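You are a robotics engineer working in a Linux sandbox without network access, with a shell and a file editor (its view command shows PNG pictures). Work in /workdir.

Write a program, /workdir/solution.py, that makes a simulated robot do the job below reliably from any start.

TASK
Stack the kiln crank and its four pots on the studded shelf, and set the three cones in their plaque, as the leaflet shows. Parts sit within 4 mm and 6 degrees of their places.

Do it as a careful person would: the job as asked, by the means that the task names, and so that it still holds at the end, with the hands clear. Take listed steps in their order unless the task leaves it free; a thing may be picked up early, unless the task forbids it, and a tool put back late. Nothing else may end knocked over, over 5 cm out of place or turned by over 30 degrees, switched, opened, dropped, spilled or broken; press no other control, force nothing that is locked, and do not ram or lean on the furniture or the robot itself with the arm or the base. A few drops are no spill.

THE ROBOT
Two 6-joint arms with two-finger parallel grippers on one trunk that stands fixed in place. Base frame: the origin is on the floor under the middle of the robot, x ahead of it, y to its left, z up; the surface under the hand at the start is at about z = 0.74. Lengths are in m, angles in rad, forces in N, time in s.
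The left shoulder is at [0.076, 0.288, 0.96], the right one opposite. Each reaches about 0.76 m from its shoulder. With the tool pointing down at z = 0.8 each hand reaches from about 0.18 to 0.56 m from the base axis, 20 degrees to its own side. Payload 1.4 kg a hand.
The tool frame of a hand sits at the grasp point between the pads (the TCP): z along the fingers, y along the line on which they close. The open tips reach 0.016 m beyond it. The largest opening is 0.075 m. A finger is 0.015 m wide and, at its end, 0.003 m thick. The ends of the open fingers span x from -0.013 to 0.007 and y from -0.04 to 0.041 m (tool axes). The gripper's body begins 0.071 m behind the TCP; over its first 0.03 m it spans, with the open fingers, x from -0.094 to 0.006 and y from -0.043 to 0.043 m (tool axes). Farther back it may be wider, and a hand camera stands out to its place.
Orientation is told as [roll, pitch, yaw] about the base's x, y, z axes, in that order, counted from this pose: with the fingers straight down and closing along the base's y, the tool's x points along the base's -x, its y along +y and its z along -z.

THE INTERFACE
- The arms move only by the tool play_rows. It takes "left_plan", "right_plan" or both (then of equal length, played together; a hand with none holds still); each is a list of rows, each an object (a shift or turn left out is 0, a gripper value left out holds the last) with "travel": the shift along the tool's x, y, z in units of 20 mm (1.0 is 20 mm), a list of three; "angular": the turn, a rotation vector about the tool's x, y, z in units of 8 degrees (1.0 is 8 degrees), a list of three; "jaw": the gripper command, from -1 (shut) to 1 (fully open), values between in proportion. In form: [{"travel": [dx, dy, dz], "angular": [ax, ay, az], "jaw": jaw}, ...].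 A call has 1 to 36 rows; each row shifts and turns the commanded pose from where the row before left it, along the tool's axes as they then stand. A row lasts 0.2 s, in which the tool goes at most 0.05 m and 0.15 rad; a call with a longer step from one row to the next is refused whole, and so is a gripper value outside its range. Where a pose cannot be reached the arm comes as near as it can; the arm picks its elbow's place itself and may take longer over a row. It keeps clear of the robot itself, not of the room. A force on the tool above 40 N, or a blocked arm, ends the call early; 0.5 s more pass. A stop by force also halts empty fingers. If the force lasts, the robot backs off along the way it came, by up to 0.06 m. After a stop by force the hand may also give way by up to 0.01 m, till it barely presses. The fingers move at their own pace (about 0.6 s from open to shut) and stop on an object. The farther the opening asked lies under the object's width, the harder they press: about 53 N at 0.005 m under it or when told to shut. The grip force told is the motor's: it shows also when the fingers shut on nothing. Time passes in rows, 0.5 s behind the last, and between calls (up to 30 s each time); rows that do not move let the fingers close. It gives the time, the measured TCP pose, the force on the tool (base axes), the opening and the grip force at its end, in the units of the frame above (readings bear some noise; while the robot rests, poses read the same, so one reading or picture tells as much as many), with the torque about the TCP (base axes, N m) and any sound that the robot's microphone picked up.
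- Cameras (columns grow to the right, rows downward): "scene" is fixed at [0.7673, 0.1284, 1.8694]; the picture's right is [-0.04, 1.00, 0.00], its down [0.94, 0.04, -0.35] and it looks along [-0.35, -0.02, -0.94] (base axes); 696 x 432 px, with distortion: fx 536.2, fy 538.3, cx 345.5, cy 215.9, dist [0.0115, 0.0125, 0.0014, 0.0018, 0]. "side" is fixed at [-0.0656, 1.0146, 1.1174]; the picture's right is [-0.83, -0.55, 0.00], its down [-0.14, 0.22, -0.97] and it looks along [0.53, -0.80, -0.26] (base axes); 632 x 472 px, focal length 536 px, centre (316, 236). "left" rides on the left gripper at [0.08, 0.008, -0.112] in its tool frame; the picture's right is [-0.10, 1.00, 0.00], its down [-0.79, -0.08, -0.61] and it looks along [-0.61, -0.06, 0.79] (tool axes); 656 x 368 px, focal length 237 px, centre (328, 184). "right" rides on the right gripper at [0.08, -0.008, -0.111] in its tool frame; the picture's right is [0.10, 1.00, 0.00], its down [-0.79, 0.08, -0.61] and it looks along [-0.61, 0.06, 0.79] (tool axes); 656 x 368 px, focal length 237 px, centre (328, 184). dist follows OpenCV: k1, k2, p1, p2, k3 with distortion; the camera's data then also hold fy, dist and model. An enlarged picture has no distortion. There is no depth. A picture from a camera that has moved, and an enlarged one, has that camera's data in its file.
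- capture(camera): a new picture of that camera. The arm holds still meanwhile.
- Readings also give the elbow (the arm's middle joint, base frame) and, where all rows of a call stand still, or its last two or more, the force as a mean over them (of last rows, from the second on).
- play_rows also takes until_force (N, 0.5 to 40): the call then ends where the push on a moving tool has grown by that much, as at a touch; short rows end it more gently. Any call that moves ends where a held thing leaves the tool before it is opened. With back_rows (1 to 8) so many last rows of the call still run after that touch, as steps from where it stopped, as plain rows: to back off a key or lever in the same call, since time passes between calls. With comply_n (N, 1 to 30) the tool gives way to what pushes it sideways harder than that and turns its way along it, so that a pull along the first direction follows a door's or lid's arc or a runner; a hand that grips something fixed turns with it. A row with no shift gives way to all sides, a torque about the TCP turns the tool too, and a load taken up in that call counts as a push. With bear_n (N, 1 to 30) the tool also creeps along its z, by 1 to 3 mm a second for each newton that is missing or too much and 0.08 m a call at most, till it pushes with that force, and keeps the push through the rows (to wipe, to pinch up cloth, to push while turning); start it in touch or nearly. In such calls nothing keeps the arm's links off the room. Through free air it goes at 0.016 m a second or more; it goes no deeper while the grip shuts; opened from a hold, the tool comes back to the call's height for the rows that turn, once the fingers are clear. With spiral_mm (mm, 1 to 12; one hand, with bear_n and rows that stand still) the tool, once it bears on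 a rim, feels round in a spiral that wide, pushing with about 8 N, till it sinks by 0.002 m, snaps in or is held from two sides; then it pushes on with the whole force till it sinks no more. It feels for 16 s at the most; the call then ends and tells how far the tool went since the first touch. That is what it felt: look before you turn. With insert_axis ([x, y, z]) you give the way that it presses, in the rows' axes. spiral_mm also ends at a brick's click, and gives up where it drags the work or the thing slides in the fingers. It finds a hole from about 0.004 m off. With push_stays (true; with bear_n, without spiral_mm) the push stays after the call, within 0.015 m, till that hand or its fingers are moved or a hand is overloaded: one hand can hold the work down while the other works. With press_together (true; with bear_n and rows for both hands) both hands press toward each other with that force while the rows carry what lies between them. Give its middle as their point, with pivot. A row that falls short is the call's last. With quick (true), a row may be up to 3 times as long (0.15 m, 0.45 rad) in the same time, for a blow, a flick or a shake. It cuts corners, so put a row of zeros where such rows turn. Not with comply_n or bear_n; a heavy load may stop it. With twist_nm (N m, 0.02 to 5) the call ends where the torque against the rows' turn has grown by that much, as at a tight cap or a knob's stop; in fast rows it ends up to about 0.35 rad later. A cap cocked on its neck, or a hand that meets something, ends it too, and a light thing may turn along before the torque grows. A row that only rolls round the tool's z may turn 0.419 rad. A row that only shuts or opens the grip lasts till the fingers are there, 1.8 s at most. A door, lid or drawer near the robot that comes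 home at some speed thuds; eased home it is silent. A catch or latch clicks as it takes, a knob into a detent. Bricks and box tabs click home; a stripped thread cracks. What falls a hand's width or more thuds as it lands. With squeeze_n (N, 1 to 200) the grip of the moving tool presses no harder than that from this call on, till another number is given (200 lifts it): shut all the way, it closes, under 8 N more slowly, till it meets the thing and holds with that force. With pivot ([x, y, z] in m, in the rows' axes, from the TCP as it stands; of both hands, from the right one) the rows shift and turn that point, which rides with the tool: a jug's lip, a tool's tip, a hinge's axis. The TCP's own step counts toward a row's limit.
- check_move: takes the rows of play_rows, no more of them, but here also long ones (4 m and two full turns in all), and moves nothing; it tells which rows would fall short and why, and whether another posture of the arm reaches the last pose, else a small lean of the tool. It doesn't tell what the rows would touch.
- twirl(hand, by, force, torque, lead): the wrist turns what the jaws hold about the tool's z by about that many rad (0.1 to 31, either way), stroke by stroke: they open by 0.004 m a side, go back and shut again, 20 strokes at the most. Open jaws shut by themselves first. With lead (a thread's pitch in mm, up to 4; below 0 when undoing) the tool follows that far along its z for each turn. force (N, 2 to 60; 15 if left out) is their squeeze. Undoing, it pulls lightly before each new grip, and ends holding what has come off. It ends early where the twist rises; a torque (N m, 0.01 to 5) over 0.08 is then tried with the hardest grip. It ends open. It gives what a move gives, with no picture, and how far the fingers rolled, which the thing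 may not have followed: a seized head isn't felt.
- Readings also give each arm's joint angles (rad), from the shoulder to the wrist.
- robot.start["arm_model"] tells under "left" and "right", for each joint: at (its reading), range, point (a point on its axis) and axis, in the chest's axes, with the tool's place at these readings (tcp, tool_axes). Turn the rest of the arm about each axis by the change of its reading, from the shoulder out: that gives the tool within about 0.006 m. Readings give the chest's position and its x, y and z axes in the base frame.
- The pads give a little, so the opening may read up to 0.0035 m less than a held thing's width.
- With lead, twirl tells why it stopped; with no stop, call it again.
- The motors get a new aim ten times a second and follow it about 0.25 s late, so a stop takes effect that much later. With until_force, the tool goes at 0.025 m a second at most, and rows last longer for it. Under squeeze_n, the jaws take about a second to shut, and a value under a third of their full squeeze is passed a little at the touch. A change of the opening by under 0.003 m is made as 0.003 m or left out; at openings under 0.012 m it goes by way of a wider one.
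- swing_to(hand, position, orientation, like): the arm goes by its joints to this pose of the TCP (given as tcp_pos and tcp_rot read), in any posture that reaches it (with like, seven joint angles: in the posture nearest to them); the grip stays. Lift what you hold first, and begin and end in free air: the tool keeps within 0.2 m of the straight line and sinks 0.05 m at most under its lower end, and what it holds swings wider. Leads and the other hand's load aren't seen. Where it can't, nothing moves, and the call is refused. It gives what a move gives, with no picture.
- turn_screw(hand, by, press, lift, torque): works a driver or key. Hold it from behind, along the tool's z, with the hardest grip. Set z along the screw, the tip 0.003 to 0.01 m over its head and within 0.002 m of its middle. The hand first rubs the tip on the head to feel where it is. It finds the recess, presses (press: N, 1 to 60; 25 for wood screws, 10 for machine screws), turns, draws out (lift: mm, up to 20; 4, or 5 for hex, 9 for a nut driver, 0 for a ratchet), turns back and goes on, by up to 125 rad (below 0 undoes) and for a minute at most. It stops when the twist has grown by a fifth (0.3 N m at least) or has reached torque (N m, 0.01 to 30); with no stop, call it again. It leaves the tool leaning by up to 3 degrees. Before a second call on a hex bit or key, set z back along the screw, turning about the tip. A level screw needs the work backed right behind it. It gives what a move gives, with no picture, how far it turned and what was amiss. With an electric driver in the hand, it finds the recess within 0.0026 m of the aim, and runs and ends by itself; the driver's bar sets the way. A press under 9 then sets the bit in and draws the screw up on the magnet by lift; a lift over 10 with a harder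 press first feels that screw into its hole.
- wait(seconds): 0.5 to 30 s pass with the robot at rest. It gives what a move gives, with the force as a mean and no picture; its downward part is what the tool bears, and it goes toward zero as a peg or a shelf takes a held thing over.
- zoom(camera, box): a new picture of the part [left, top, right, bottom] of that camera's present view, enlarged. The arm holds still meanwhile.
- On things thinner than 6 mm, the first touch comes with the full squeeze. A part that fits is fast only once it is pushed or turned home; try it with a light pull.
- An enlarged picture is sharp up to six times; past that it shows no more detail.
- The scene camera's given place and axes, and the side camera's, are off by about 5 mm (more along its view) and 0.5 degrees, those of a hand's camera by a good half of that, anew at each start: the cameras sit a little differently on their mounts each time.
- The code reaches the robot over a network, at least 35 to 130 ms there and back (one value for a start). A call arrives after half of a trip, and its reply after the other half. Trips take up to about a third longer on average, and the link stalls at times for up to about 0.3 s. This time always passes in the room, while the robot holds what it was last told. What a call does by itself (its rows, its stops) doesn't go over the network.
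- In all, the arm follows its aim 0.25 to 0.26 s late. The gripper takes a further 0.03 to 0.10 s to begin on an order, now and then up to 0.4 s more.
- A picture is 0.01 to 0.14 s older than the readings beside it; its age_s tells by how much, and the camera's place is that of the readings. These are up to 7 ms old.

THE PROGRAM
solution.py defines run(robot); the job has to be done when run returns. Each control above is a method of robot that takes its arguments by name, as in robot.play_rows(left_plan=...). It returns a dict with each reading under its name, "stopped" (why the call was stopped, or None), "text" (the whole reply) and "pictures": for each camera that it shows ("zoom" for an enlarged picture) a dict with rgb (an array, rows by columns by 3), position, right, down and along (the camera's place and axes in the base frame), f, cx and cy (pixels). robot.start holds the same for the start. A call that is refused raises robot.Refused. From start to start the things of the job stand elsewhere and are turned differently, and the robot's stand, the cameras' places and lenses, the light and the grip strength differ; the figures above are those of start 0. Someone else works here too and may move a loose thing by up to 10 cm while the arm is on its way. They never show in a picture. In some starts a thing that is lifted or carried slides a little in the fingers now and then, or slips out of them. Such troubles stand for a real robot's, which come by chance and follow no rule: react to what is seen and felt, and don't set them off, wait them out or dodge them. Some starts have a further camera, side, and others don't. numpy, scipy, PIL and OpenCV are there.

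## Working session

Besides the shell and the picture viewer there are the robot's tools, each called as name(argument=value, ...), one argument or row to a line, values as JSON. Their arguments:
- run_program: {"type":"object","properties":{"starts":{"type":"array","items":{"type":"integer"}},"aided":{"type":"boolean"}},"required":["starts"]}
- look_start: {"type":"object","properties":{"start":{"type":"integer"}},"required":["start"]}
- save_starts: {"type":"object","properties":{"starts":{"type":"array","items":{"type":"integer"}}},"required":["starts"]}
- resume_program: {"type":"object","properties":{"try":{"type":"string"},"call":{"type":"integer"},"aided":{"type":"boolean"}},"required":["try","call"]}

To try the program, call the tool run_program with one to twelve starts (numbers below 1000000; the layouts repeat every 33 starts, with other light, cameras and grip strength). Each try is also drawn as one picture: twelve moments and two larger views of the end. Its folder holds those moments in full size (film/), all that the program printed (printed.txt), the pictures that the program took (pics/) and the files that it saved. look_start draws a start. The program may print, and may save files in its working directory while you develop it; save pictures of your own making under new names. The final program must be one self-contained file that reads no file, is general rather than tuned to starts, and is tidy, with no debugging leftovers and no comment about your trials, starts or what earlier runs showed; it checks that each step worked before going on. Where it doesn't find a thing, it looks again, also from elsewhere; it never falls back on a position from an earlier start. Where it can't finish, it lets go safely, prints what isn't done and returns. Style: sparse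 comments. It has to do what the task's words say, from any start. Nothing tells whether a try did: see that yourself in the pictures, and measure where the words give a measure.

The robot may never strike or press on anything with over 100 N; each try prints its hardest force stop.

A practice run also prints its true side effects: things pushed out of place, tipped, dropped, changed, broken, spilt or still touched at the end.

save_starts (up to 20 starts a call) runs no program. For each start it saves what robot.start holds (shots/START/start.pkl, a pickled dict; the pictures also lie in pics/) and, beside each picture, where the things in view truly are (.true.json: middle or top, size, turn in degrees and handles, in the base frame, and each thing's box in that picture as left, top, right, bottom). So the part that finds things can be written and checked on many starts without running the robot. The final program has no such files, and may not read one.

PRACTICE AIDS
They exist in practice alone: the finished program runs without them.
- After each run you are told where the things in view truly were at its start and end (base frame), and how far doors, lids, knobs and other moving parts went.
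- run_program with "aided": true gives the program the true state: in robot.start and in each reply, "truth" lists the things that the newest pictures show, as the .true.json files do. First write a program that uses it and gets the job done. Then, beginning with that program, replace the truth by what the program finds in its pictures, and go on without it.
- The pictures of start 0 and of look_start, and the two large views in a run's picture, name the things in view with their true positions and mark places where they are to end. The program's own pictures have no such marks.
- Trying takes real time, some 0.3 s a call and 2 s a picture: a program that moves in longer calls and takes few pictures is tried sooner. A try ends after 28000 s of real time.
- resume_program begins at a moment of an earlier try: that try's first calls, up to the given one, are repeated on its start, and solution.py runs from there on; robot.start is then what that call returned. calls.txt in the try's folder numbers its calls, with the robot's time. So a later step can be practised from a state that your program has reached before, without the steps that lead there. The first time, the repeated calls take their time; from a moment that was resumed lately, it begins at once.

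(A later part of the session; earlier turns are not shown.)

```bash
cd /workdir && cat src/sight.py src/room.py
```

```text
from plan import *
from itertools import permutations, product

SURE = 0.55
FLOOR = doubt_of(0.0004, 0.0003, 0.004, 0.004)
PLAY = np.array([0.0012, 0.0006, 0.0004, 0.008, 0.008, 0.025])  # how a held part may lie off its grip
CONE_PLAY = np.array([0.0003, 0.0015, 0.0004, 0.015, 0.04, 0.008])
SLIDES = grid((0.018, 0.001), 0, 0, 0, 0, (0.45, 0.03))
FAR_SLIDES = grid((0.03, 0.0015), (0.012, 0.002), 0, 0, 0, (0.9, 0.05))
LOST = 0.015
UPRIGHT = (0.0, np.eye(3))
RESTS = {
    'setter': [UPRIGHT],
    'plaque': [UPRIGHT, (0.015, FLAT), (0.015, FLAT.T), (0.0159, OVER)],
    **{k: [UPRIGHT, (SHAPES[k].radius, FLAT)] for k in PILLARS},
    **{k: [UPRIGHT, (SHAPES[k].radius, FLAT), (SHAPES[k].height, OVER)] for k in POTS},
    **dict.fromkeys(CONES, [UPRIGHT, (0.0043, rx(-math.pi / 2 - 0.04))]),
}


def zoom_box(lens, middle, times):
    """The box of an enlarged picture round a pixel."""
    size = lens[2]
    half = size / times / 2
    middle = np.clip(middle, half, size - half)
    return [int(round(v)) for v in np.r_[middle - half, middle + half]]


def pixels_in(lens, eye, pts):
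    c = (pts - eye.p) @ eye.R
    return lens[1] + lens[0] * c[..., :2] / np.maximum(c[..., 2:], 1e-3)


def toward(p, ideal, reach):
    """A point moved a little toward where it would ideally be."""
    off = (ideal - p) * [1, 1, 0]
    return np.r_[(p + off * min(1, reach / (np.linalg.norm(off) + 1e-9)))[:2], ideal[2]]


def blur_of(root):
    """The doubt of a camera's direction."""
    return np.linalg.norm(root[3:], axis=1).max()


def grip_twists(arm):
    """Twists of the held body: shifts downward, outward and across the pads, and turns about those ways."""
    p, R = arm.tool()
    out = unit(np.cross(R[:, 1], UP))
    ways = np.c_[np.cross(R[:, 1], out), out, R[:, 1]]
    return np.block([[ways, np.cross(ways.T, arm.held.p - p).T], [np.zeros((3, 3)), ways]])


class Sight:
    """Keeps the room's bodies and the arms' faults in step with the cameras."""

    def __init__(self, robot, arms):
        self.robot, self.arms, self.scene = robot, arms, robot.start['pictures']['scene']
        self.eye = eye_of(self.scene)
        self.room = Room(find_corner(View(self.scene, self.eye)))
        self.lenses = {'scene': lens_of(self.scene), **{arm.hand: arm.lens for arm in arms}}
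        self.suspects, self.lost = set(), []

    def picture(self, camera, box=None):
        if box is None:
            return self.robot.capture(camera=camera)['pictures'][camera]
        return self.robot.zoom(camera=camera, box=box)['pictures']['zoom']

    def steady_picture(self, arm):
        """A picture from a hand's camera, taken once the arm has stopped creeping."""
        for _ in range(3):
            picture, (p, R) = self.picture(arm.hand), fk(arm.hand, arm.q)
            if np.linalg.norm(p + R @ arm.camera[0] - picture['position']) < 0.002:
                break
            arm.read(self.robot.wait(seconds=1))
        return picture

    def mosaic(self):
        """The table in the scene camera, pieced together from enlarged pictures."""
        lens, area = self.lenses['scene'], self.room.area + [-0.03, 0.03]
        spots = spots_in(area, 0.02)
        uv = pixels_in(lens, self.eye, np.vstack([lifted(spots, TABLE), lifted(spots, TABLE + 0.09)]))
        uv = uv[((uv > 0) & (uv < lens[2])).all(1)]
        times = float(np.clip((self.eye.p[2] - TABLE) / lens[0] / 0.0009, 1.5, 6))
        low, span, tile = uv.min(0), np.ptp(uv, axis=0), lens[2] / times * 0.9
        f, centre = lens[0] * times, (lens[1] - low) * times
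        rgb = np.zeros((int(span[1] * times), int(span[0] * times), 3), np.uint8)
        for cell in np.unique((uv - low) // tile, axis=0):
            part = self.picture('scene', zoom_box(lens, low + (cell + 0.5) * tile, times))
            k = f / part['f']
            M = np.c_[k * np.eye(2), centre - 0.5 - k * (np.array([part['cx'], part['cy']]) - 0.5)]
            cv2.warpAffine(np.ascontiguousarray(part['rgb'][:, :, :3]), M, rgb.shape[1::-1], rgb, cv2.INTER_LINEAR,
                           cv2.BORDER_TRANSPARENT)
        return View({'rgb': rgb, 'f': f, 'cx': centre[0], 'cy': centre[1]}, self.eye)

    def survey(self):
        """The first map, from the scene camera."""
        view = self.mosaic()
        for kinds, least in ((('shelf', 'setter'), 0.35), (COUNTS, SURE)):
            self.room.bodies = []
            self.scan(view, kinds, least)
            loose = {b: spread_of(standing_doubt(b, 0.02, 0.05)) for b in self.room.bodies}
            Fit([view], self.room.bodies, loose, spread_of(doubt_of(0.002, 0.012, 0.008, 0.002))).settle()
        self.room.furnish(find_corner(view), np.zeros(3))

    def carried(self):
        return [arm.held for arm in self.arms]

    def missing(self):
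        counts = {**COUNTS, **dict.fromkeys(CONES, 1)}
        return {kind: n - len(self.room.all(kind)) for kind, n in counts.items() if n > len(self.room.all(kind))}

    def admit(self, body):
        body.doubt = standing_doubt(body, 0.002, 0.03)
        self.room.bodies.append(body)

    def suspect(self, bodies):
        """Marks bodies as maybe gone; one with a stack on it cannot be."""
        self.suspects.update(b for b in bodies if b.kind in SOCKETS or not self.room.over(b, self.carried()))

    def lose(self, body):
        for gone in [body] + self.room.cones_in(body, self.carried()):
            self.room.bodies.remove(gone)
            self.suspects.discard(gone)
            self.lost.append(gone)

    def overview(self):
        """The scene camera's view, lined up with the map; marks the bodies that it doesn't show."""
        view, bodies = self.mosaic(), self.room.bodies
        fit = Fit([view], bodies, {b: spread_of(b.doubt) for b in bodies}, spread_of(doubt_of(0.002, 0.004, 0.003, 0.002)))
        fit.settle()
        self.suspect(b for b in bodies for share, count in [fit.support([b])] if share < 0.25 and count > 20)
        return fit

    def close_up(self, camera, view, body):
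        """An enlarged view of a body, from where another view was taken."""
        lens = self.lenses[camera]
        uv = pixels_in(lens, view.eye, body.at(body.shape.corners))
        times = float(np.clip((lens[2] / (1.8 * np.ptp(uv, axis=0) + 16)).min(), 1.6, 5))
        return View(self.picture(camera, zoom_box(lens, (uv.min(0) + uv.max(0)) / 2, times)), view.eye, view.table_tint())

    def sightings(self, view, kind, others, count, near=None):
        """Sightings of a kind in any way that it can rest, on the table or on the stack; best first, as (score, body)."""
        room, found = self.room, []
        levels = [(b.p[2] + top, b.p[:2, None] + [-r, r]) for base, top, r in (('shelf', SHELF_TOP, 0.15), ('setter', PLATE, 0.06))
                  for b in room.all(base)]
        for (z, area), (height, R) in product([(TABLE, room.area)] + levels, RESTS[kind]):
            area = area if near is None else np.clip(near[:2, None] + [-0.11, 0.11], area[:, :1], area[:, 1:])
            found += search(view, kind, area, others, count, Body(kind, SHAPES[kind], (z + height) * UP, R))
        return sorted(found, key=lambda f: -f[0])

    def hunt(self, camera, view, blockers, lost):
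        """Adds the missing bodies that a view shows, where they were or anywhere, if an enlarged picture bears them out."""
        self.scan(view, [kind for kind in self.missing() if kind in ('shelf', 'rack', *CONES)], blockers=blockers)
        for kind, count in self.missing().items():
            others = self.room.bodies + list(blockers)
            former = [b.copy() for b in lost if b.kind == kind]
            leads = [(judge(view, b, others, 0.004), b) for b in former if not clashes(b, others)]
            leads += self.sightings(view, kind, others, count)[:count + 2] if kind in RESTS else []
            for score, lead in leads:
                others = self.room.bodies + list(blockers)
                if score > SURE - 0.1 and kind in self.missing() and not clashes(lead, others):
                    close = self.close_up(camera, view, lead)
                    rivals = self.sightings(close, kind, others, 1, lead.p) if kind in RESTS else []
                    score, body = max([(judge(close, lead, others, 0.003), lead)] + rivals, key=lambda f: f[0])
                    if score > SURE:
                        self.admit(body)

    def scan(self, view, kinds, least=SURE, blockers=()):
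        """Adds the missing bodies of these kinds that a view shows."""
        room = self.room
        for kind in kinds:
            count = self.missing().get(kind, 0)
            if count and kind not in CONES:
                for score, body in search(view, kind, room.area, room.bodies + list(blockers), count)[:count]:
                    if score > least:
                        self.admit(body)
        for holder in room.all(*SOCKETS) if set(kinds) & {*CONES, *SOCKETS} else ():
            self.scan_cones(view, holder, blockers)

    def scan_cones(self, view, holder, blockers):
        """Tells the cones in a holder by colour, and which way round a rack stands."""
        room, kinds, options = self.room, [k for k in CONES if k in self.missing()], []
        unsure = holder.kind == 'rack' and not room.cones_in(holder)
        for turn in (0, math.pi)[:1 + unsure] if kinds and holder.lean < 0.1 else ():
            turned = holder.copy(R=holder.R @ rz(turn))
            free = room.free_sockets(turned)
            order = max(permutations(free + [None] * (len(kinds) - len(free)), len(kinds)), key=lambda ps: sum(
                likeness(view, k, p + PROBES[k]).mean() for k, p in zip(kinds, ps) if p is not None))
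            cones = [Body(k, SHAPES[k], p, turned.R) for k, p in zip(kinds, order) if p is not None]
            scores = [judge(view, b, room.bodies + cones + list(blockers), 0.003, 0.1) for b in cones]
            options.append((sum(scores), turned.R, [b for b, score in zip(cones, scores) if score > 0.4]))
        _, R, cones = max(options, key=lambda o: o[0], default=(0, None, []))
        for body in cones:
            holder.R = R
            self.admit(room.socketed(body))

    def find_mount(self, arm):
        """Learns how the hand camera sits from the fingers' edges."""
        eye = Eye(*arm.lens_pose())
        view = View(self.picture(arm.hand, zoom_box(arm.lens, arm.lens[1], 2)), eye)
        eye.p = eye.p + UP
        root = np.diag(SIZES[PART['mount']])
        fit = Fit([view], [Body('fingers', make_finger_edges(arm.width), UP)], {}, root, gap=2)
        fit.sweep(eye, grid((0.01, 0.001), (0.007, 0.001), (0.01, 0.001), 0, 0, 0), 4)
        if fit.settle((6, 5, 4, 3, 2, 2)).support()[0] < 0.4:
            return False
        arm.learn(np.eye(len(arm.x))[PART['mount']], root, fit.twist(eye), fit.covariance(eye))
        return True

    def align(self, arm, view, root):
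        """Fits the map and what the hand holds to a view from the hand's camera."""
        arm.carry()
        eye, held, (p, R) = view.eye, arm.held, arm.tool()
        riders = [Body('gripper', make_gripper(arm.width), p, R)]
        bodies = [b for b in self.room.bodies if np.linalg.norm(b.p - eye.p) < 0.55]
        loose = {b: spread_of(b.doubt) for b in bodies}
        if held is not None:
            loose[held] = grip_twists(arm) * (CONE_PLAY if held.kind in CONES else PLAY)
            riders.append(held)
        fit = Fit([view], bodies, loose, root, riders[:1], riders, gap=3)
        if held is not None:
            fit.anchor(held, p + R @ arm.gripped[0], R @ arm.gripped[1])
        if blur_of(root) > LOST:
            fit.sweep(eye, grid(0, 0, 0, *[(0.12, 0.02)] * 3), 6)
            fit.sweep(eye, grid(*[(0.024, 0.012)] * 2, (0.012, 0.012), *[(0.04, 0.02)] * 3), 5)
        if blur_of(root) > 0.006:
            fit.sweep(eye, grid(*[(0.006, 0.006)] * 3, *[(0.03, 0.01)] * 3), 3)
        return fit.settle((6, 5, 4, 3, 2))

    def chase(self, fit, body, cones, wanted):
        """Tries a standing body, with the cones in it, a little way off if it is wanted or fits badly."""
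        share, count = fit.support([body])
        turn = (0.3, min(0.1, 0.0015 / body.shape.radius)) if body.doubt[5] else 0
        twists = grid(*[(0.026 if body.kind in POTS else 0.012, 0.0012)] * 2, 0, 0, 0, turn)
        if wanted:
            fit.leap(body, twists, 0.06, along=cones)
        elif share < 0.45 and count > 30:
            fit.leap(body, twists, 0.25 if count > 60 else 0.4, spread_of(standing_doubt(body, 0.002, 0.03)), cones)

    def flip(self, fit, holder, cones, wanted):
        """Tries a holder on the table the other way round, with each of its cones in its own socket."""
        share, count = fit.support(cones)
        if holder.lean < 0.1 and grounded(holder) and (share < 0.8 if wanted else share < 0.6 and count > 25):
            shifts = {holder: np.zeros(3), **dict.fromkeys(cones, holder.R @ [0, -0.004, 0])}
            fit.attempt({b: np.r_[shift, math.pi * UP] for b, shift in shifts.items()}, 0.03 if wanted else 0.08)

    def follow_slide(self, fit, arm):
        """Tries the held part at other places in the fingers; returns whether it lies at one."""
        held, (p, R), ways = arm.held, arm.tool(), grip_twists(arm)
        slid = fit.leap(held, SLIDES @ ways.T, 0.1)
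        if fit.support([held])[0] < 0.45:
            slid |= fit.leap(held, FAR_SLIDES @ ways.T, 0.2)
        if held.kind in CONES and fit.support([held])[0] < 0.82:
            slid |= fit.attempt({held: np.r_[2 * R[:, 1] * ((p - held.p) @ R[:, 1]), math.pi * held.R[:, 2]]}, 0.1)
        return slid

    def look(self, arm, focus=(), target=None):
        """Corrects the arm, what it holds and the bodies in view from its camera; a focus is also seen enlarged."""
        picture, held = self.steady_picture(arm), arm.held
        eye, root, J = arm.expect()
        cones = {b: self.room.cones_in(b, [held]) for b in self.room.bodies if b is not held}
        seated = sum(cones.values(), [])
        fit = self.align(arm, View(picture, eye), root)
        standing = [b for b in fit.bodies if b is not held]
        near = [b for b in standing if b not in seated and np.linalg.norm(b.p - eye.p) < 0.28 and blur_of(root) < LOST]
        for body in near:
            self.chase(fit, body, cones[body], target in (body, *cones[body]))
        if focus:
            uv = pixels_in(arm.lens, eye, np.vstack([b.at(b.shape.corners) for b in focus]))
            times = float(np.clip((arm.lens[2] / (np.ptp(uv, axis=0) + 16)).min(), 1.6, 4))
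            box = zoom_box(arm.lens, (uv.min(0) + uv.max(0)) / 2, times)
            fit.views.append(View(self.picture(arm.hand, box), eye))
            fit.again((6, 4, 3, 2))
        for body in (b for b in near if b.kind in SOCKETS):
            self.flip(fit, body, cones[body], target in (body, *cones[body]))
        slid = held is not None and self.follow_slide(fit, arm)
        astray = [b for b in standing for share, count in [fit.support([b])]
                  if share < 0.35 and count > 30 and np.linalg.norm(b.p - eye.p) < 0.4]
        if astray:
            fit.without(astray)
        share, count = fit.support([b for b in standing if b not in astray])
        proven = share >= 0.5 and count >= 60 * (1 + len(astray))
        if not proven and (blur_of(root) > LOST or len(astray) > 2 or (count >= 60 and share < 0.45)):
            fit.undo()
            return None
        arm.learn(J, root, fit.twist(eye), fit.covariance(eye))
        if held is not None:
            arm.hold(held, slid)
        self.suspect(astray)
        for body in standing:
            share, count = fit.support([body])
            if share > 0.55 and count > 15:
                self.suspects.discard(body)
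                body.doubt = np.maximum(np.sqrt(np.diag(fit.covariance(body))), FLOOR) * (body.doubt > 0)
        for cone in seated:  # it has little play in its socket
            home = self.room.socketed(cone)
            turn = wrap(cone.yaw - home.yaw, PERIODS[cone.kind])
            cone.p, cone.R = toward(home.p, cone.p, 0.0005), rz(cone.yaw - turn + np.clip(turn, -0.03, 0.03))
        return fit

    def vantages(self, arm, spots, weights):
        """Postures from which the hand camera sees most of these points, best first, with what each one sees."""
        az, r, z, tilt, roll = (a.ravel() for a in np.meshgrid(
            np.arange(-1.4, 1.5, 0.2), (0.16, 0.23, 0.3, 0.38, 0.46), (0.88, 0.94, 1.01), (-0.3, 0.0, 0.3), (-0.9, 0.0, 0.9)))
        R = rz(az) @ ry(-tilt) @ rz(roll) @ R0
        p = arm_root(arm.hand) * [1, 1, 0] + np.c_[r * np.cos(az), r * np.sin(az), z]
        q = arm.rough_joints(p, R)
        usable = within(q, 0.1)
        p, R, q = p[usable], R[usable], q[usable]
        at, axes = arm.lens_pose()
        c = (spots - (p + R @ at)[:, None]) @ (R @ axes)
        uv = arm.lens[1] + arm.lens[0] * c[..., :2] / np.maximum(c[..., 2:], 1e-3)
        far = np.linalg.norm(c, axis=2)
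        seen = ((uv > 25) & (uv < arm.lens[2] - 25)).all(2) * np.clip((0.55 - far) / 0.25, 0, 1)
        found, blocks = [], [b for b in self.room.bodies if b.p[2] > TABLE + 0.01]
        best = np.argsort(-seen @ weights)[:120]
        best = best[self.room.sweep_gaps(arm, q[best], OPEN, None)[1] > 0.018][:25] if len(best) else best
        for k in best:
            gripper = Body('gripper', make_gripper(arm.width), p[k], R[k])
            found.append((q[k], seen[k] * ~hidden(Eye(p[k] + R[k] @ at, R[k] @ axes), spots, blocks + [gripper])))
        return sorted(found, key=lambda f: -f[1] @ weights)
from find import *
from arm import *
import heapq

NO_MARGIN = 0.02


def block(xs, ys, zs):
    return np.array([(x, y, z) for x in xs for y in ys for z in zs], float)


# What stands round the work, from the table's near right corner.
FURNITURE = [
    block((0.03, 0.4), (-0.8, -0.05), (0.3, 1.09)),
    block((0.35, 1.0), (-0.8, -0.035), (0.3, 1.2)),
    block((0.412, 0.7), (0.08, 0.57), (0.7, 1.035)),
    np.array([(x, y, z) for y in (0.52, 1.02) for x, z in ((0.375, 0.7), (0.55, 1.025), (0.8, 1.025), (0.8, 0.7))]),
    block((0.3, 1.0), (1.1, 1.8), (0.3, 0.92)),
]
TRUNK = [block((-0.15, 0.168), (-0.44, 0.44), (0.76, 0.866)), block((-0.08, 0.03), (-0.05, 0.05), (0.8, 1.8))]


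class Room:
    """What is known of the table, and the ways of an arm through it."""

    def __init__(self, corner):
        self.bodies = []
        self.furnish(corner, np.zeros(3))

    def furnish(self, corner, stand):
        self.corner = np.array(corner)
        self.area = np.c_[self.corner, self.corner + BENCH]
        self.fixed = [Solid(f + np.r_[self.corner, 0]) for f in FURNITURE] + [Solid(f + stand) for f in TRUNK]

    def all(self, *kinds):
        return [b for b in self.bodies if b.kind in kinds]

    def one(self, kind):
        return next(iter(self.all(kind)), None)

    def over(self, body, skip=()):
        """The bodies that stand on one, or above it."""
        return [b for b in self.bodies if b not in skip and b.p[2] > body.p[2] + 0.003
                and math.dist(b.p[:2], body.p[:2]) < max(b.shape.radius, body.shape.radius)]

    def cones_in(self, holder, skip=()):
        """The cones that stand in a body's sockets."""
        return [b for b in self.all(*CONES) if b not in skip and b.lean < 0.1
                and any(math.dist(b.p, holder.at(at)) < 0.004 for at in SOCKETS.get(holder.kind, ()))]

    def free_sockets(self, holder, skip=()):
        cones = [b for b in self.all(*CONES) if b not in skip]
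        return [p for p in holder.at(SOCKETS[holder.kind]) if all(math.dist(p, b.p) > 0.012 for b in cones)]

    def socketed(self, body):
        """A cone's pose in the socket that it stands at; any other pose as it is."""
        for holder in self.all(*SOCKETS) if body.kind in CONES else ():
            for at in holder.at(SOCKETS[holder.kind]):
                if math.dist(body.p, at) < 0.012:
                    return body.copy(at, holder.R)
        return body

    def on_table(self, pts, border):
        return ((pts[..., :2] > self.area[:, 0] + border) & (pts[..., :2] < self.area[:, 1] - border)).all(-1)

    def gaps(self, balls, skip=(), other=None):
        """For sets of balls (set, ball, 4), the gap to each obstacle near by, as rows."""
        flat, rows = balls.reshape(-1, 4).astype(np.float32), []
        pts, radii = flat[:, :3], flat[:, 3]
        low, high = (np.ascontiguousarray(pts.T) + s * (radii + NO_MARGIN) for s in (-1, 1))

        def near(a, b):
            return np.flatnonzero(((low < b[:, None].astype(np.float32)) & (high > a[:, None].astype(np.float32))).all(0))

        def add(found, gap):
            row = np.full(len(flat), NO_MARGIN, np.float32)
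            row[found] = gap - radii[found]
            rows.append(row.reshape(len(balls), -1).min(1))

        for solid in self.fixed:
            found = near(solid.corners.min(0), solid.corners.max(0))
            add(found, solid.depth(pts[found]))
        for body in self.bodies:
            corners = body.at(body.shape.corners)
            found = near(corners.min(0), corners.max(0)) if body not in skip else ()
            if len(found):
                local = body.local(pts[found])
                add(found, np.min([s.depth(local) for s in body.shape.solids], 0))
        if other is not None:
            theirs = other.balls(other.q[None], OPEN)[1][0]
            theirs = theirs[theirs[:, 3] > 0.012]
            found = near(theirs[:, :3].min(0) - 0.08, theirs[:, :3].max(0) + 0.08)
            add(found, (cdist(pts[found], theirs[:, :3]) - theirs[:, 3]).min(1) - 0.025)
        return np.array(rows)

    def sweep_gaps(self, arm, path, width, other):
        """Tool places and least gaps along joint waypoints, with what the arm holds."""
        pts, balls = arm.balls(np.array(path), width, loaded=True)
        gap = self.gaps(balls, [arm.held], other).min(0)
        gap = np.minimum(gap, (balls[..., 2] - balls[..., 3]).min(1) - TABLE)
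        return pts, np.minimum(gap, own_gap(arm.hand, balls))

    def route(self, arm, goal, other, width):
        """Joint waypoints from where the arm stands to a goal, or None."""
        for ways, margin in ((1, 0.015), (8, 0.015), (8, 0.007)):
            nodes = [arm.q, goal] + arm.detours(arm.q, ways) + arm.detours(goal, ways) + arm.havens()
            path = self.link(arm, nodes, other, width, margin)
            if path:
                return path
        return None

    def link(self, arm, nodes, other, width, margin):
        """The shortest free way from the first posture to the second, kept over the table when the arm carries something."""
        at, gap = self.sweep_gaps(arm, nodes, width, other)
        ends = np.minimum(gap[:2], margin) - 0.002
        carried = arm.held is not None
        border = min(0.0, *((p[:2] - self.corner).min() - 0.01 for p in at[:2]))

        def length(i, j):
            high = max(at[i, 2], at[j, 2]) - max(at[0, 2], at[1, 2])
            return np.linalg.norm(at[i] - at[j]) + 0.1 * np.linalg.norm(nodes[i] - nodes[j]) + 0.03 + carried * max(high, 0)

        def free(i, j):
            n = 2 + int(max(np.linalg.norm(at[i] - at[j]) / 0.01, np.abs(nodes[i] - nodes[j]).max() / 0.05))
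            pts, gaps = self.sweep_gaps(arm, np.linspace(nodes[i], nodes[j], n), width, other)
            need = (ends + 0.2 * cdist(pts, at[:2])).min(1)
            return (gaps >= np.minimum(need, margin)).all() and (not carried or self.on_table(pts, border).all())

        usable = [0, 1] + [k for k in range(2, len(nodes)) if gap[k] > ends.min()]
        queue, done = [(0.0, 0.0, [0])], set()
        while queue:
            _, cost, way = heapq.heappop(queue)
            if way[-1] in done or (len(way) > 1 and not free(*way[-2:])):
                continue
            if way[-1] == 1:
                return [nodes[k] for k in way[1:]]
            done.add(way[-1])
            for k in set(usable) - done:
                step = cost + length(way[-1], k)
                heapq.heappush(queue, (step + (length(k, 1) if k != 1 else 0), step, way + [k]))
        return None
```

```bash
cd /workdir && cat src/arm.py src/find.py
```

```text
from vision import *

OPEN, EMPTY = 0.075, 0.003
BLOCKS = {
    'zero': ([0] * 6, [0.025, 0.02, 0.02, 0.03, 0.03, 0.04]),
    'base': ([0] * 5, [0.015, 0.015, 0.008, 0.015, 0.015]),
    'mount': ([0] * 6, [0.003] * 3 + [0.005] * 3),
    'sag': ([0.0007, 0.0006, 0.0045, 0.01], [0.0006, 0.0006, 0.003, 0.005]),
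    'lash': ([0.0018, 0.0006, 0.0004, 0.0004, 0.0004, 0.0005], [0.0008] + [0.0003] * 5),
    'rest': ([0] * 6, [0.0006] * 3 + [0.0012] * 3),
}
ENDS = np.cumsum([0] + [len(m) for m, _ in BLOCKS.values()])
PART = {name: slice(a, b) for name, a, b in zip(BLOCKS, ENDS, ENDS[1:])}
MEANS, SIZES = (np.concatenate(column).astype(float) for column in zip(*BLOCKS.values()))
JITTER = np.array([0.0003] * 3 + [0.0007] * 3)
STICTION = np.array([0.0013, 0.0058, 0.0025, 0.002, 0.0017, 0.0015])  # how far each joint trails its aim
STIFFNESS = np.array([80.0, 80, 90, 10, 10, 10])
MASSES = {'setter': 0.17, 'blue': 0.083, 'pink': 0.065, 'green': 0.065, 'yellow': 0.055, 'plaque': 0.06, 'tall': 0.06,
          'short': 0.033}


class Trouble(Exception):
    """A step did not work."""


def weight_torques(points, axes, p, R):
    masses = [(1.4, (points[1] + points[2]) / 2), (1.0, (points[2] + points[3]) / 2), (0.45, points[3]),
              (0.4, points[4] + 0.02 * R[:, 2]), (0.7, p + R @ [-0.044, 0, -0.09])]
    out = []
    for j in range(1, 5):
        moment = sum(m * (c - points[j]) for m, c in masses[j - 1:])
        out.append(9.81 * (moment[0] * axes[j][1] - moment[1] * axes[j][0]))
    return np.array(out)


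def finger_balls():
    """Balls over one finger: x, distance from its pad, z and radius."""
    rows = []
    for z, far, r in ((0.0148, -0.007, 0.0015), (0.01, -0.013, 0.002), (0.004, -0.017, 0.0025), (-0.004, -0.023, 0.003),
                      (-0.012, -0.03, 0.004), (-0.022, -0.039, 0.006), (-0.034, -0.052, 0.009), (-0.047, -0.072, 0.012),
                      (-0.061, -0.097, 0.0145)):
        first, last = 0.007 - r + 0.1 * r, far + r
        rows += [(x, r, z, r) for x in np.linspace(first, last, 2 + int((first - last) / (0.004 + 1.2 * r)))]
    return np.array(rows)


PADS = finger_balls()
PALM = np.array([(x, y, -0.08, 0.016) for x in np.linspace(-0.084, -0.004, 5) for y in (-0.029, 0, 0.029)]
                + [(-0.08, 0, -0.103, 0.024), (-0.044, 0, -0.11, 0.034), (-0.044, 0, -0.135, 0.034)])
STICK = np.array([(x, 0.1 * x, -0.121, 0.011) for x in (0.01, 0.028, 0.046, 0.062)] + [(0.086, 0.008, -0.119, 0.018)])
HAND_BALLS = 2 * len(PADS) + len(PALM) + len(STICK)


def own_gap(hand, balls):
    """The gap between the hand and its own arm's foot and upper arm, for sets of balls."""
    foot = np.broadcast_to(np.r_[arm_root(hand) - 0.05 * UP, 0.055], (len(balls), 1, 4))
    mine = np.concatenate([foot, balls[:, HAND_BALLS + 11:HAND_BALLS + 16]], 1)[:, None]
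    outer = balls[:, [0, len(PADS), HAND_BALLS - 1, HAND_BALLS - 3], None]
    return (np.linalg.norm(outer[..., :3] - mine[..., :3], axis=-1) - outer[..., 3] - mine[..., 3]).min((1, 2))


class Arm:
    """Moves one arm, and learns from its camera where the hand truly is (a Kalman filter over the arm's faults)."""

    def __init__(self, robot, hand):
        self.robot, self.hand = robot, hand
        self.x, self.P = MEANS.copy(), np.diag(SIZES ** 2)
        self.slack = self.droop = np.zeros(6)
        self.q = read_joints(hand, robot.start)
        self.read(robot.start)
        self.aim, self.seen_at = self.q.copy(), self.q.copy()
        picture = robot.start['pictures'][hand]
        eye, (p, R) = eye_of(picture), fk(hand, self.q)
        self.lens = lens_of(picture)
        self.camera = (R.T @ (eye.p - p), R.T @ eye.R)
        self.held = self.load = self.gripped = self.stopped = None
        self.bearing = False

    def read(self, reply):
        q = read_joints(self.hand, reply)
        p, R = fk(self.hand, q)
        miss = np.r_[reply[self.hand + '_tcp_pos'] - p, log(read_rot(reply[self.hand + '_tcp_rot']) @ R.T)]
        w = np.array([8.0] * 3 + [1.0] * 3)
        J = jacobian(self.hand, q) * w[:, None]
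        q = q + np.linalg.solve(J.T @ J + 0.3 * np.eye(6), J.T @ (miss * w))
        self.take_up(q)
        self.refresh()
        self.width, self.squeeze = reply[self.hand + '_width'], reply[self.hand + '_finger_force']
        self.force = np.array(reply.get(self.hand + '_mean force', reply[self.hand + '_force']))

    def take_up(self, q):
        self.slack = np.clip(self.slack - (q - self.q) / (MEANS[PART['lash']] + 0.0005), -1, 1)
        self.q = q

    def bend(self, q, x):
        d = x[PART['zero']] + x[PART['lash']] * self.slack
        d[1:5] += x[PART['sag']] * weight_torques(*chain(self.hand, q))
        return d

    def frame(self, x):
        """The turn and shift from the arm's own frame to the room's."""
        base, root = x[PART['base']], arm_root(self.hand)
        turn = exp([base[3], base[4], 0.0])
        return turn, root + base[:3] - turn @ root

    def refresh(self):
        self.bent, self.stand = self.bend(self.q, self.x), self.frame(self.x)

    def pose(self, q):
        """The tool's pose at other readings, with the arm bent as it is now."""
        (p, R), (turn, shift) = fk(self.hand, q + self.bent), self.stand
        return turn @ p + shift, turn @ R

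    def balls(self, q, width, loaded=False):
        """For many readings, the tool's places and balls over the hand and the arm."""
        (_, shoulder, elbow, wrist, centre, _), axes, p, R = chain(self.hand, q + self.bent)
        hand = np.tile(np.vstack([PADS, PADS, PALM, STICK * [1, SIDE[self.hand], 1, 1]]), (len(q), 1, 1))
        hand[:, :2 * len(PADS), 1] += np.reshape(width, (-1, 1)) / 2
        hand[:, :len(PADS), 1] *= -1
        links = [centre + k * axes[4] for k in (0, 0.045, 0.078)] + [(centre + wrist) / 2]
        links += [*np.linspace(wrist, elbow, 7), *np.linspace(elbow, shoulder, 6)[1:]]
        pts = [hand[..., :3] @ R.swapaxes(1, 2) + p[:, None], np.stack(links, 1)]
        radii = [hand[0, :, 3], np.r_[0.038, 0.038, 0.038, np.full(len(links) - 3, 0.045)]]
        if loaded and self.held is not None:
            cover = self.held.shape.cover
            pts.append((cover[:, :3] @ self.load[1].T + self.load[0]) @ R.swapaxes(1, 2) + p[:, None])
            radii.append(cover[:, 3])
        turn, shift = self.stand
        pts = np.concatenate(pts, 1) @ turn.T + shift
        return p @ turn.T + shift, np.dstack([pts, np.tile(np.concatenate(radii), (len(q), 1))])

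    def detours(self, q, ways=1):
        """Postures over one, and behind it or in more ways round it."""
        p, R = self.pose(q)
        back = unit((arm_root(self.hand) - p) * [1, 1, 0])
        moves = [up * UP for up in (0.03, 0.07, 0.12, 0.19)]
        moves += [up * UP + r * rz(k * 2 * math.pi / ways) @ back for k in range(ways)
                  for up, r in ((0.02, 0.06), (0.07, 0.07), (0.14, 0.08), (0.04, 0.14))]
        return [d for d in self.rough_joints(p + moves, R) if within(d, 0.03)]

    def drawn_in(self, az, r, z, tilt):
        return self.rough_joints(arm_root(self.hand) * [1, 1, 0] + rz(az) @ [r, 0, z], tool_rot(az, tilt))

    def havens(self):
        """Postures near the arm's foot, to pass through."""
        found = (self.drawn_in(az, *rest) for az in np.arange(-1.6, 1.7, 0.4)
                 for rest in ((0.3, 0.9, 0.2), (0.42, 0.9, 0.4), (0.24, 1.0, 0.2), (0.38, 1.04, 0.6), (0.3, 1.18, 0.8)))
        return [q for q in found if within(q, 0.03)]

    def tool(self, x=None):
        x = self.x if x is None else x
        p, R = fk(self.hand, self.q + self.bend(self.q, x))
        (turn, shift), rest = self.frame(x), x[PART['rest']]
        return turn @ p + shift + rest[:3], exp(rest[3:]) @ turn @ R

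    def lens_pose(self, x=None):
        """The camera's pose in the tool's frame."""
        mount = (self.x if x is None else x)[PART['mount']]
        return self.camera[0] + mount[:3], exp(mount[3:]) @ self.camera[1]

    def eye(self, x=None):
        (p, R), (at, axes) = self.tool(x), self.lens_pose(x)
        return Eye(p + R @ at, R @ axes)

    def rough_joints(self, p, R):
        turn, shift = self.stand
        return ik(self.hand, (p - shift) @ turn, turn.T @ R) - self.bent

    def joints(self, p, R):
        """The readings at which the tool truly has this pose."""
        rest = self.x[PART['rest']]
        q = self.rough_joints(p - rest[:3], exp(-rest[3:]) @ R)
        if not within(q, -0.01):
            raise Trouble('a pose is out of reach')
        return q + self.bent - self.bend(q, self.x)

    def expect(self):
        """The camera pose that the model expects, a square root of its covariance, and its slopes."""
        keep, rest = math.exp(-np.abs(self.q - self.seen_at).max() / 0.4), PART['rest']
        self.seen_at = self.q.copy()
        self.x[rest] *= keep
        self.P[rest] *= keep
        self.P[:, rest] *= keep
        self.P[rest, rest] += np.diag((1 - keep ** 2) * SIZES[rest] ** 2)
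        eye, J = self.eye(), []
        for step in np.eye(len(self.x)) * 1e-5:
            other = self.eye(self.x + step)
            J.append(np.r_[other.p - eye.p, log(other.R @ eye.R.T)] / 1e-5)
        J = np.array(J).T
        return eye, np.linalg.cholesky(J @ self.P @ J.T + np.diag(JITTER ** 2)), J

    def learn(self, J, root, twist, covariance):
        S = root @ root.T
        gain = self.P @ J.T @ np.linalg.inv(S)
        self.x = self.x + gain @ twist
        self.P = self.P - gain @ (S - covariance) @ gain.T
        self.refresh()

    def hold(self, body, anew=True):
        """Notes where a body lies in the hand; anew, also as the place where it was gripped."""
        p, R = self.tool()
        self.held, self.load = body, (R.T @ (body.p - p), R.T @ body.R)
        self.gripped = self.load if anew else self.gripped

    def centre(self, point, across):
        """The pads square the held body: one of its points comes between them, one of its axes across them."""
        at, axes = self.load
        middle = (at + axes @ point) * [1, 0, 1]
        axes = exp(np.cross(axes @ across, [0, 1, 0])) @ axes
        self.load = self.gripped = (middle - axes @ point, axes)

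    def carry(self):
        if self.held is not None:
            p, R = self.tool()
            self.held.p, self.held.R = p + R @ self.load[0], R @ self.load[1]

    def tool_for(self, p, R):
        """The tool's pose that puts the held body there."""
        axes = R @ self.load[1].T
        return p - axes @ self.load[0], axes

    def burden(self, q):
        """How far the joints give under the weight that the hand bears."""
        if self.held is None or not self.bearing:
            return 0.0
        points, axes, p, R = chain(self.hand, q)
        middle = p + R @ (self.load[0] + self.load[1] @ self.held.shape.solids[0].middle)
        return MASSES.get(self.held.kind, 0) * (np.cross(middle - points, 9.81 * UP) * axes).sum(1) / STIFFNESS

    def play(self, aims, **options):
        """Sends joint aims as rows; without any, one row that stands still."""
        poses, rows = [fk(self.hand, q) for q in [self.aim] + aims], []
        for (p0, A), (p1, B) in zip(poses, poses[1:]):
            turn = log(A.T @ B)
            n = math.ceil(max(np.linalg.norm(p1 - p0) / 0.048, np.linalg.norm(turn) / 0.145, 0.5))
            rows += [{'travel': ((p1 - p0) @ A @ exp(k * turn / n) / n / 0.02).tolist(),
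                      'angular': (np.degrees(turn / n) / 8).tolist()} for k in range(n)]
        rows = rows or [{'jaw': options.pop('jaw')}]
        for first in range(0, len(rows), 36):
            try:
                reply = self.robot.play_rows(**{self.hand + '_plan': rows[first:first + 36]}, **options)
            except self.robot.Refused as refusal:
                raise Trouble(f'a move of the {self.hand} arm was refused: {refusal}')
            self.stopped = reply['stopped'] or next((key for key in reply if 'out of reach' in key), None)
            if self.stopped:
                break
        for q in () if self.stopped else aims[:-1]:
            self.take_up(q - aims[-1] + read_joints(self.hand, reply))
        self.read(reply)
        self.aim = self.q.copy() if self.stopped else aims[-1] if aims else self.aim
        self.carry()

    def follow(self, path, pace=1.0, eased=True, gain=0.7, **options):
        """Moves the joints through waypoints, aiming ahead by their friction, load and droop."""
        aims, q = [], self.q
        for goal in path:
            lead = self.droop + self.burden(goal) + STICTION * np.clip((goal - q) / 0.002, -1, 1)
            (p0, A), (p1, B) = fk(self.hand, q), fk(self.hand, goal)
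            size = max(np.abs(goal - q).max() / 0.1, np.linalg.norm(p1 - p0) / 0.035, np.linalg.norm(log(A.T @ B)) / 0.11)
            t = np.linspace(0, 1, math.ceil(size / pace * (1 + 0.5 * eased) + 0.001) + 1 + 2 * eased)[bool(aims):]
            aims += [np.clip(q + (goal - q) * s + lead, LOW, HIGH) for s in (t * t * (3 - 2 * t) if eased else t)]
            q = goal
        self.play(aims, **options)
        if self.stopped:
            raise Trouble(f'the {self.hand} arm was stopped: {self.stopped}')
        self.droop = np.clip(self.droop + gain * (q - self.q), -0.06, 0.06)
        if self.held is not None and self.width < EMPTY:
            raise Trouble(f'the {self.held.kind} has slipped out')

    def grip(self, width, squeeze=200):
        self.play([], jaw=float(np.clip(2 * width / OPEN - 1, -1, 1)), squeeze_n=squeeze)

    def release(self, width):
        self.held = None
        self.grip(width)

    def shift(self, p, R, pace=0.4, gain=0.45, **options):
        """A straight move to a true pose."""
        p0, A = self.tool()
        n = max(1, math.ceil(max(np.linalg.norm(p - p0) / 0.012, np.linalg.norm(log(R @ A.T)) / 0.04)))
        path = [self.joints(p0 + (p - p0) * k / n, exp(log(R @ A.T) * k / n) @ A) for k in range(1, n + 1)]
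        self.follow(path, pace, False, gain, **options)

    def settle(self, p, R, slack=0.001, upright=0.0015, point=(0, 0, 0), tries=6):
        """Nudges the arm till a point of the tool stands where that pose puts it, or is held up; returns the miss."""
        before = -math.inf
        for left in range(tries, -1, -1):
            at, axes = self.tool()
            miss = p + R @ point - at - axes @ point
            there = math.hypot(*miss[:2]) < slack and abs(miss[2]) < upright and np.linalg.norm(log(R @ axes.T)) < 0.012
            if there or left == 0 or 0.8 * before > miss[2] < -0.0025 > before:
                return miss
            before = miss[2]
            self.shift(p, R)
from vision import *

# Log red/green, log blue/green and log green, all against the table's: middles and spreads.
TINTS = {
    'shelf': ((0.28, -0.26, 0.25), (0.06, 0.07, 0.3)),
    'setter': ((0.41, -0.49, 0.1), (0.06, 0.09, 0.35)),
    'plaque': ((0.33, -0.38, 0.1), (0.06, 0.08, 0.35)),
    'rack': ((0.35, -0.43, 0.15), (0.06, 0.09, 0.35)),
    'blue': ((0.135, -0.09, 0.1), (0.045, 0.06, 0.3)),
    'green': ((0.16, -0.32, -0.12), (0.045, 0.08, 0.45)),
    'pink': ((0.37, -0.19, -0.08), (0.07, 0.05, 0.45)),
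    'yellow': ((0.29, -0.42, 0.08), (0.055, 0.11, 0.42)),
    'short': ((0.3, -0.33, -0.65), (0.07, 0.11, 0.55)),
    'tall': ((0.74, -0.87, -0.8), (0.13, 0.3, 0.55)),
    'red': ((1.15, -0.65, -1.1), (0.3, 0.25, 0.7)),
    'teal': ((-0.55, -0.3, -0.7), (0.35, 0.2, 0.7)),
    'purple': ((0.7, 0.25, -1.1), (0.3, 0.25, 0.7)),
}
COUNTS = {'shelf': 1, 'setter': 3, 'rack': 1, 'plaque': 1, 'pink': 1, 'green': 1, 'yellow': 1, 'blue': 1, 'tall': 3,
          'short': 6}
BENCH = np.array([0.42, 1.08])
FALLEN, SOCKET = 0.4, 0.0051
SOCKETS = {kind: [(k * pitch, 0.002, SOCKET) for k in (-1, 0, 1)] for kind, pitch in (('rack', 0.036), ('plaque', 0.028))}
POTS, PILLARS, CONES = ('blue', 'pink', 'green', 'yellow'), ('tall', 'short'), ('red', 'teal', 'purple')
PERIODS = {'shelf': 2 * math.pi, 'rack': 2 * math.pi, 'plaque': 2 * math.pi, 'setter': 2 * math.pi / 3,
           **dict.fromkeys(CONES, 2 * math.pi / 3)}
PROBES = {
    'shelf': lifted(np.vstack([[0, 0], oblong(0.09, 0.103, (0, -0.022)), polygon(0.09, 8, 0, (0, -0.022))]), 0.016),
    'setter': lifted(np.vstack([[0, 0]] + [polygon(r, 3, THIRDS[0]) for r in (0.04, 0.058, 0.083)]
                               + [polygon(0.022, 3, -THIRDS[0])]), PLATE),
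    'plaque': lifted(np.vstack([oblong(0.014, 0.009), oblong(0.04, 0.01)]), 0.0159),
    'rack': lifted(np.vstack([oblong(0.018, 0.015), oblong(0.05, 0.015), oblong(0.05, 0.005)]), 0.0158),
    'blue': np.vstack([lifted(polygon(0.0248, 7, 100 * z), z) for z in (0.056, 0.052)]),
    **dict.fromkeys(('pink', 'green'), np.vstack([lifted(polygon(0.0258, 7, 75 * z), z) for z in (0.024, 0.018)])),
    'yellow': lifted(polygon(0.025, 12), 0.032),
    'tall': np.vstack([lifted(polygon(0.008, 3, 20 * z), z) for z in (0.008, 0.035, 0.066)] + [[0, 0, 0.085]]),
    'short': np.vstack([lifted(polygon(0.008, 3, 30 * z), z) for z in (0.008, 0.022, 0.036)] + [[0, 0, 0.055]]),
    **dict.fromkeys(CONES, np.outer([0.02, 0.028, 0.036, 0.044, 0.052], UP)),
}


def likeness(view, kind, pts):
    """How much the picture has the colour of this kind at these points."""
    uv = view.project(pts)
    tint = lookup(view.tint(), uv)
    far = sum(((tint[..., k] - middle) / spread) ** 2 for k, (middle, spread) in enumerate(zip(*TINTS[kind])))
    return np.exp(-0.35 * far) * view.inside(uv, 0)


def spots_in(area, step):
    xs, ys = (np.arange(a, b, step) for a, b in area)
    return np.stack(np.meshgrid(xs, ys, indexing='ij'), -1).reshape(-1, 2)


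def find_corner(view):
    """The table's near right corner, from where its blue begins and ends."""
    step = 0.002
    xs, ys = np.arange(0.05, 0.8, step), np.arange(-0.7, 1.0, step)
    uv = view.project(np.stack(np.broadcast_arrays(xs[:, None], ys[None], TABLE), -1))
    tint = lookup(view.tint(), uv)
    top = np.where(view.inside(uv, 0), np.clip((tint[..., 1] - tint[..., 0] + 0.3) / 0.15, 0, 1), np.nan)

    def rises(field):
        change = np.nan_to_num(field[8:] - field[:-8]).mean(1)
        return np.convolve(change, np.hanning(9), 'same')

    near = xs[4 + rises(top[xs < 0.5][:, (ys > -0.3) & (ys < 0.7)]).argmax()]
    across, width = rises(top[(xs > near) & (xs < near + BENCH[0])].T), round(BENCH[1] / step)
    return np.array([near, ys[4 + (across[:-width] - across[width:]).argmax()]])


def proposals(view, kind, area, rest, count):
    """The likeliest places and turns by colour alone; rest is the part's pose on a level at the origin."""
    period = PERIODS.get(kind, 0) if rest.R[2, 2] > 0.9 else 2 * math.pi
    probes, size = rest.at(PROBES[kind]), SHAPES[kind].radius
    step = 0.0025 if size < 0.04 else 0.005
    spots = lifted(spots_in(area, step), 0.0)
    if period:
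        hub = probes.mean(0) * UP + lifted(polygon(0.012, 4), 0.0) * (size > 0.04)
        spots = spots[likeness(view, kind, spots[:, None] + hub).max(1) > 0.2]
    yaws = np.arange(0, period, 0.13) if period else [0.0]
    scores = np.array([likeness(view, kind, spots[:, None] + probes @ rz(a).T).mean(1) for a in yaws])
    best, turn, found = scores.max(0), scores.argmax(0), []
    while len(found) < count and len(best) and best.max() > 0.25:
        k = best.argmax()
        found.append(rest.copy(spots[k] + rz(yaws[turn[k]]) @ rest.p, rz(yaws[turn[k]]) @ rest.R))
        best[np.linalg.norm(spots - spots[k], axis=1) < max(0.6 * size, 0.012)] = 0
    return found


def standing_doubt(body, shift, turn):
    """The doubt of a body that rests on a level; an upright round one has no turn."""
    return doubt_of(shift, turn=turn * (body.kind in PERIODS or FALLEN < body.lean < 2.7))


def judge(view, body, others, span=0.008, swing=0.12):
    """Fits a body that rests on a level to one view; returns how well its edges and colour agree."""
    pixel = np.linalg.norm(body.p - view.eye.p) / view.f
    view = view.around(body.at(body.shape.corners), 12 + 1.5 * span / pixel)
    if view is None:
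        return 0.0
    doubt = standing_doubt(body, 0.01, 0.05 + swing)
    fit = Fit([view], [body], {body: spread_of(doubt)}, spread_of(doubt_of()), others, gap=max(2.0, 0.002 / pixel, 0.04 * body.shape.radius / pixel))
    if not fit.traces:
        return 0.0
    step = max(0.0015, pixel)
    turn = (swing, min(0.12, step / body.shape.radius)) if doubt[5] else 0
    fit.sweep(body, grid((span, step), (span, step), 0, 0, 0, turn), min(step / pixel, 6))
    share, count = fit.settle((5, 3, 2)).support()
    tint = np.sort(likeness(view, body.kind, body.at(PROBES[body.kind])))
    return share * count / (count + 4) * min(1.0, 0.3 + 1.4 * tint[len(tint) // 4:].mean())


def clashes(body, others):
    """Whether a body would stand in another."""
    def enters(one, other):
        pts = other.local(one.at(np.vstack([PROBES[one.kind]] + [0.005 * UP] * (one.kind in POTS))))
        return min(s.depth(pts).min() for s in other.shape.solids) < -0.002

    return any(enters(body, b) or enters(b, body) or math.dist(body.p, b.p) < 0.005 for b in others if b.kind in PROBES)


def search(view, kind, area, others, count=1, rest=None):
    """Sightings of a kind in an area, best first, as (score, body)."""
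    rest = rest or Body(kind, SHAPES[kind], TABLE * UP)
    found = []
    for body in proposals(view, kind, area, rest, 2 * count + 4):
        if clashes(body, others):
            continue
        options = [body]
        if kind in ('shelf', 'rack', 'plaque') or rest.R[2, 2] < 0.9:
            middle = body.at((0, -0.0222 * (kind == 'shelf'), body.shape.height / 2))
            for a in (1, 2, 3) if kind == 'shelf' else (2,):
                turn = rz(a * math.pi / 2)
                options.append(body.copy(middle + turn @ (body.p - middle), turn @ body.R))
        span = 0.018 if kind == 'shelf' else 0.008
        found.append(max(((judge(view, b, others, span), b) for b in options), key=lambda f: f[0]))
    kept = []
    for score, body in sorted(found, key=lambda f: -f[0]):
        if not clashes(body, others + [b for _, b in kept]):
            kept.append((score, body))
    return kept
```

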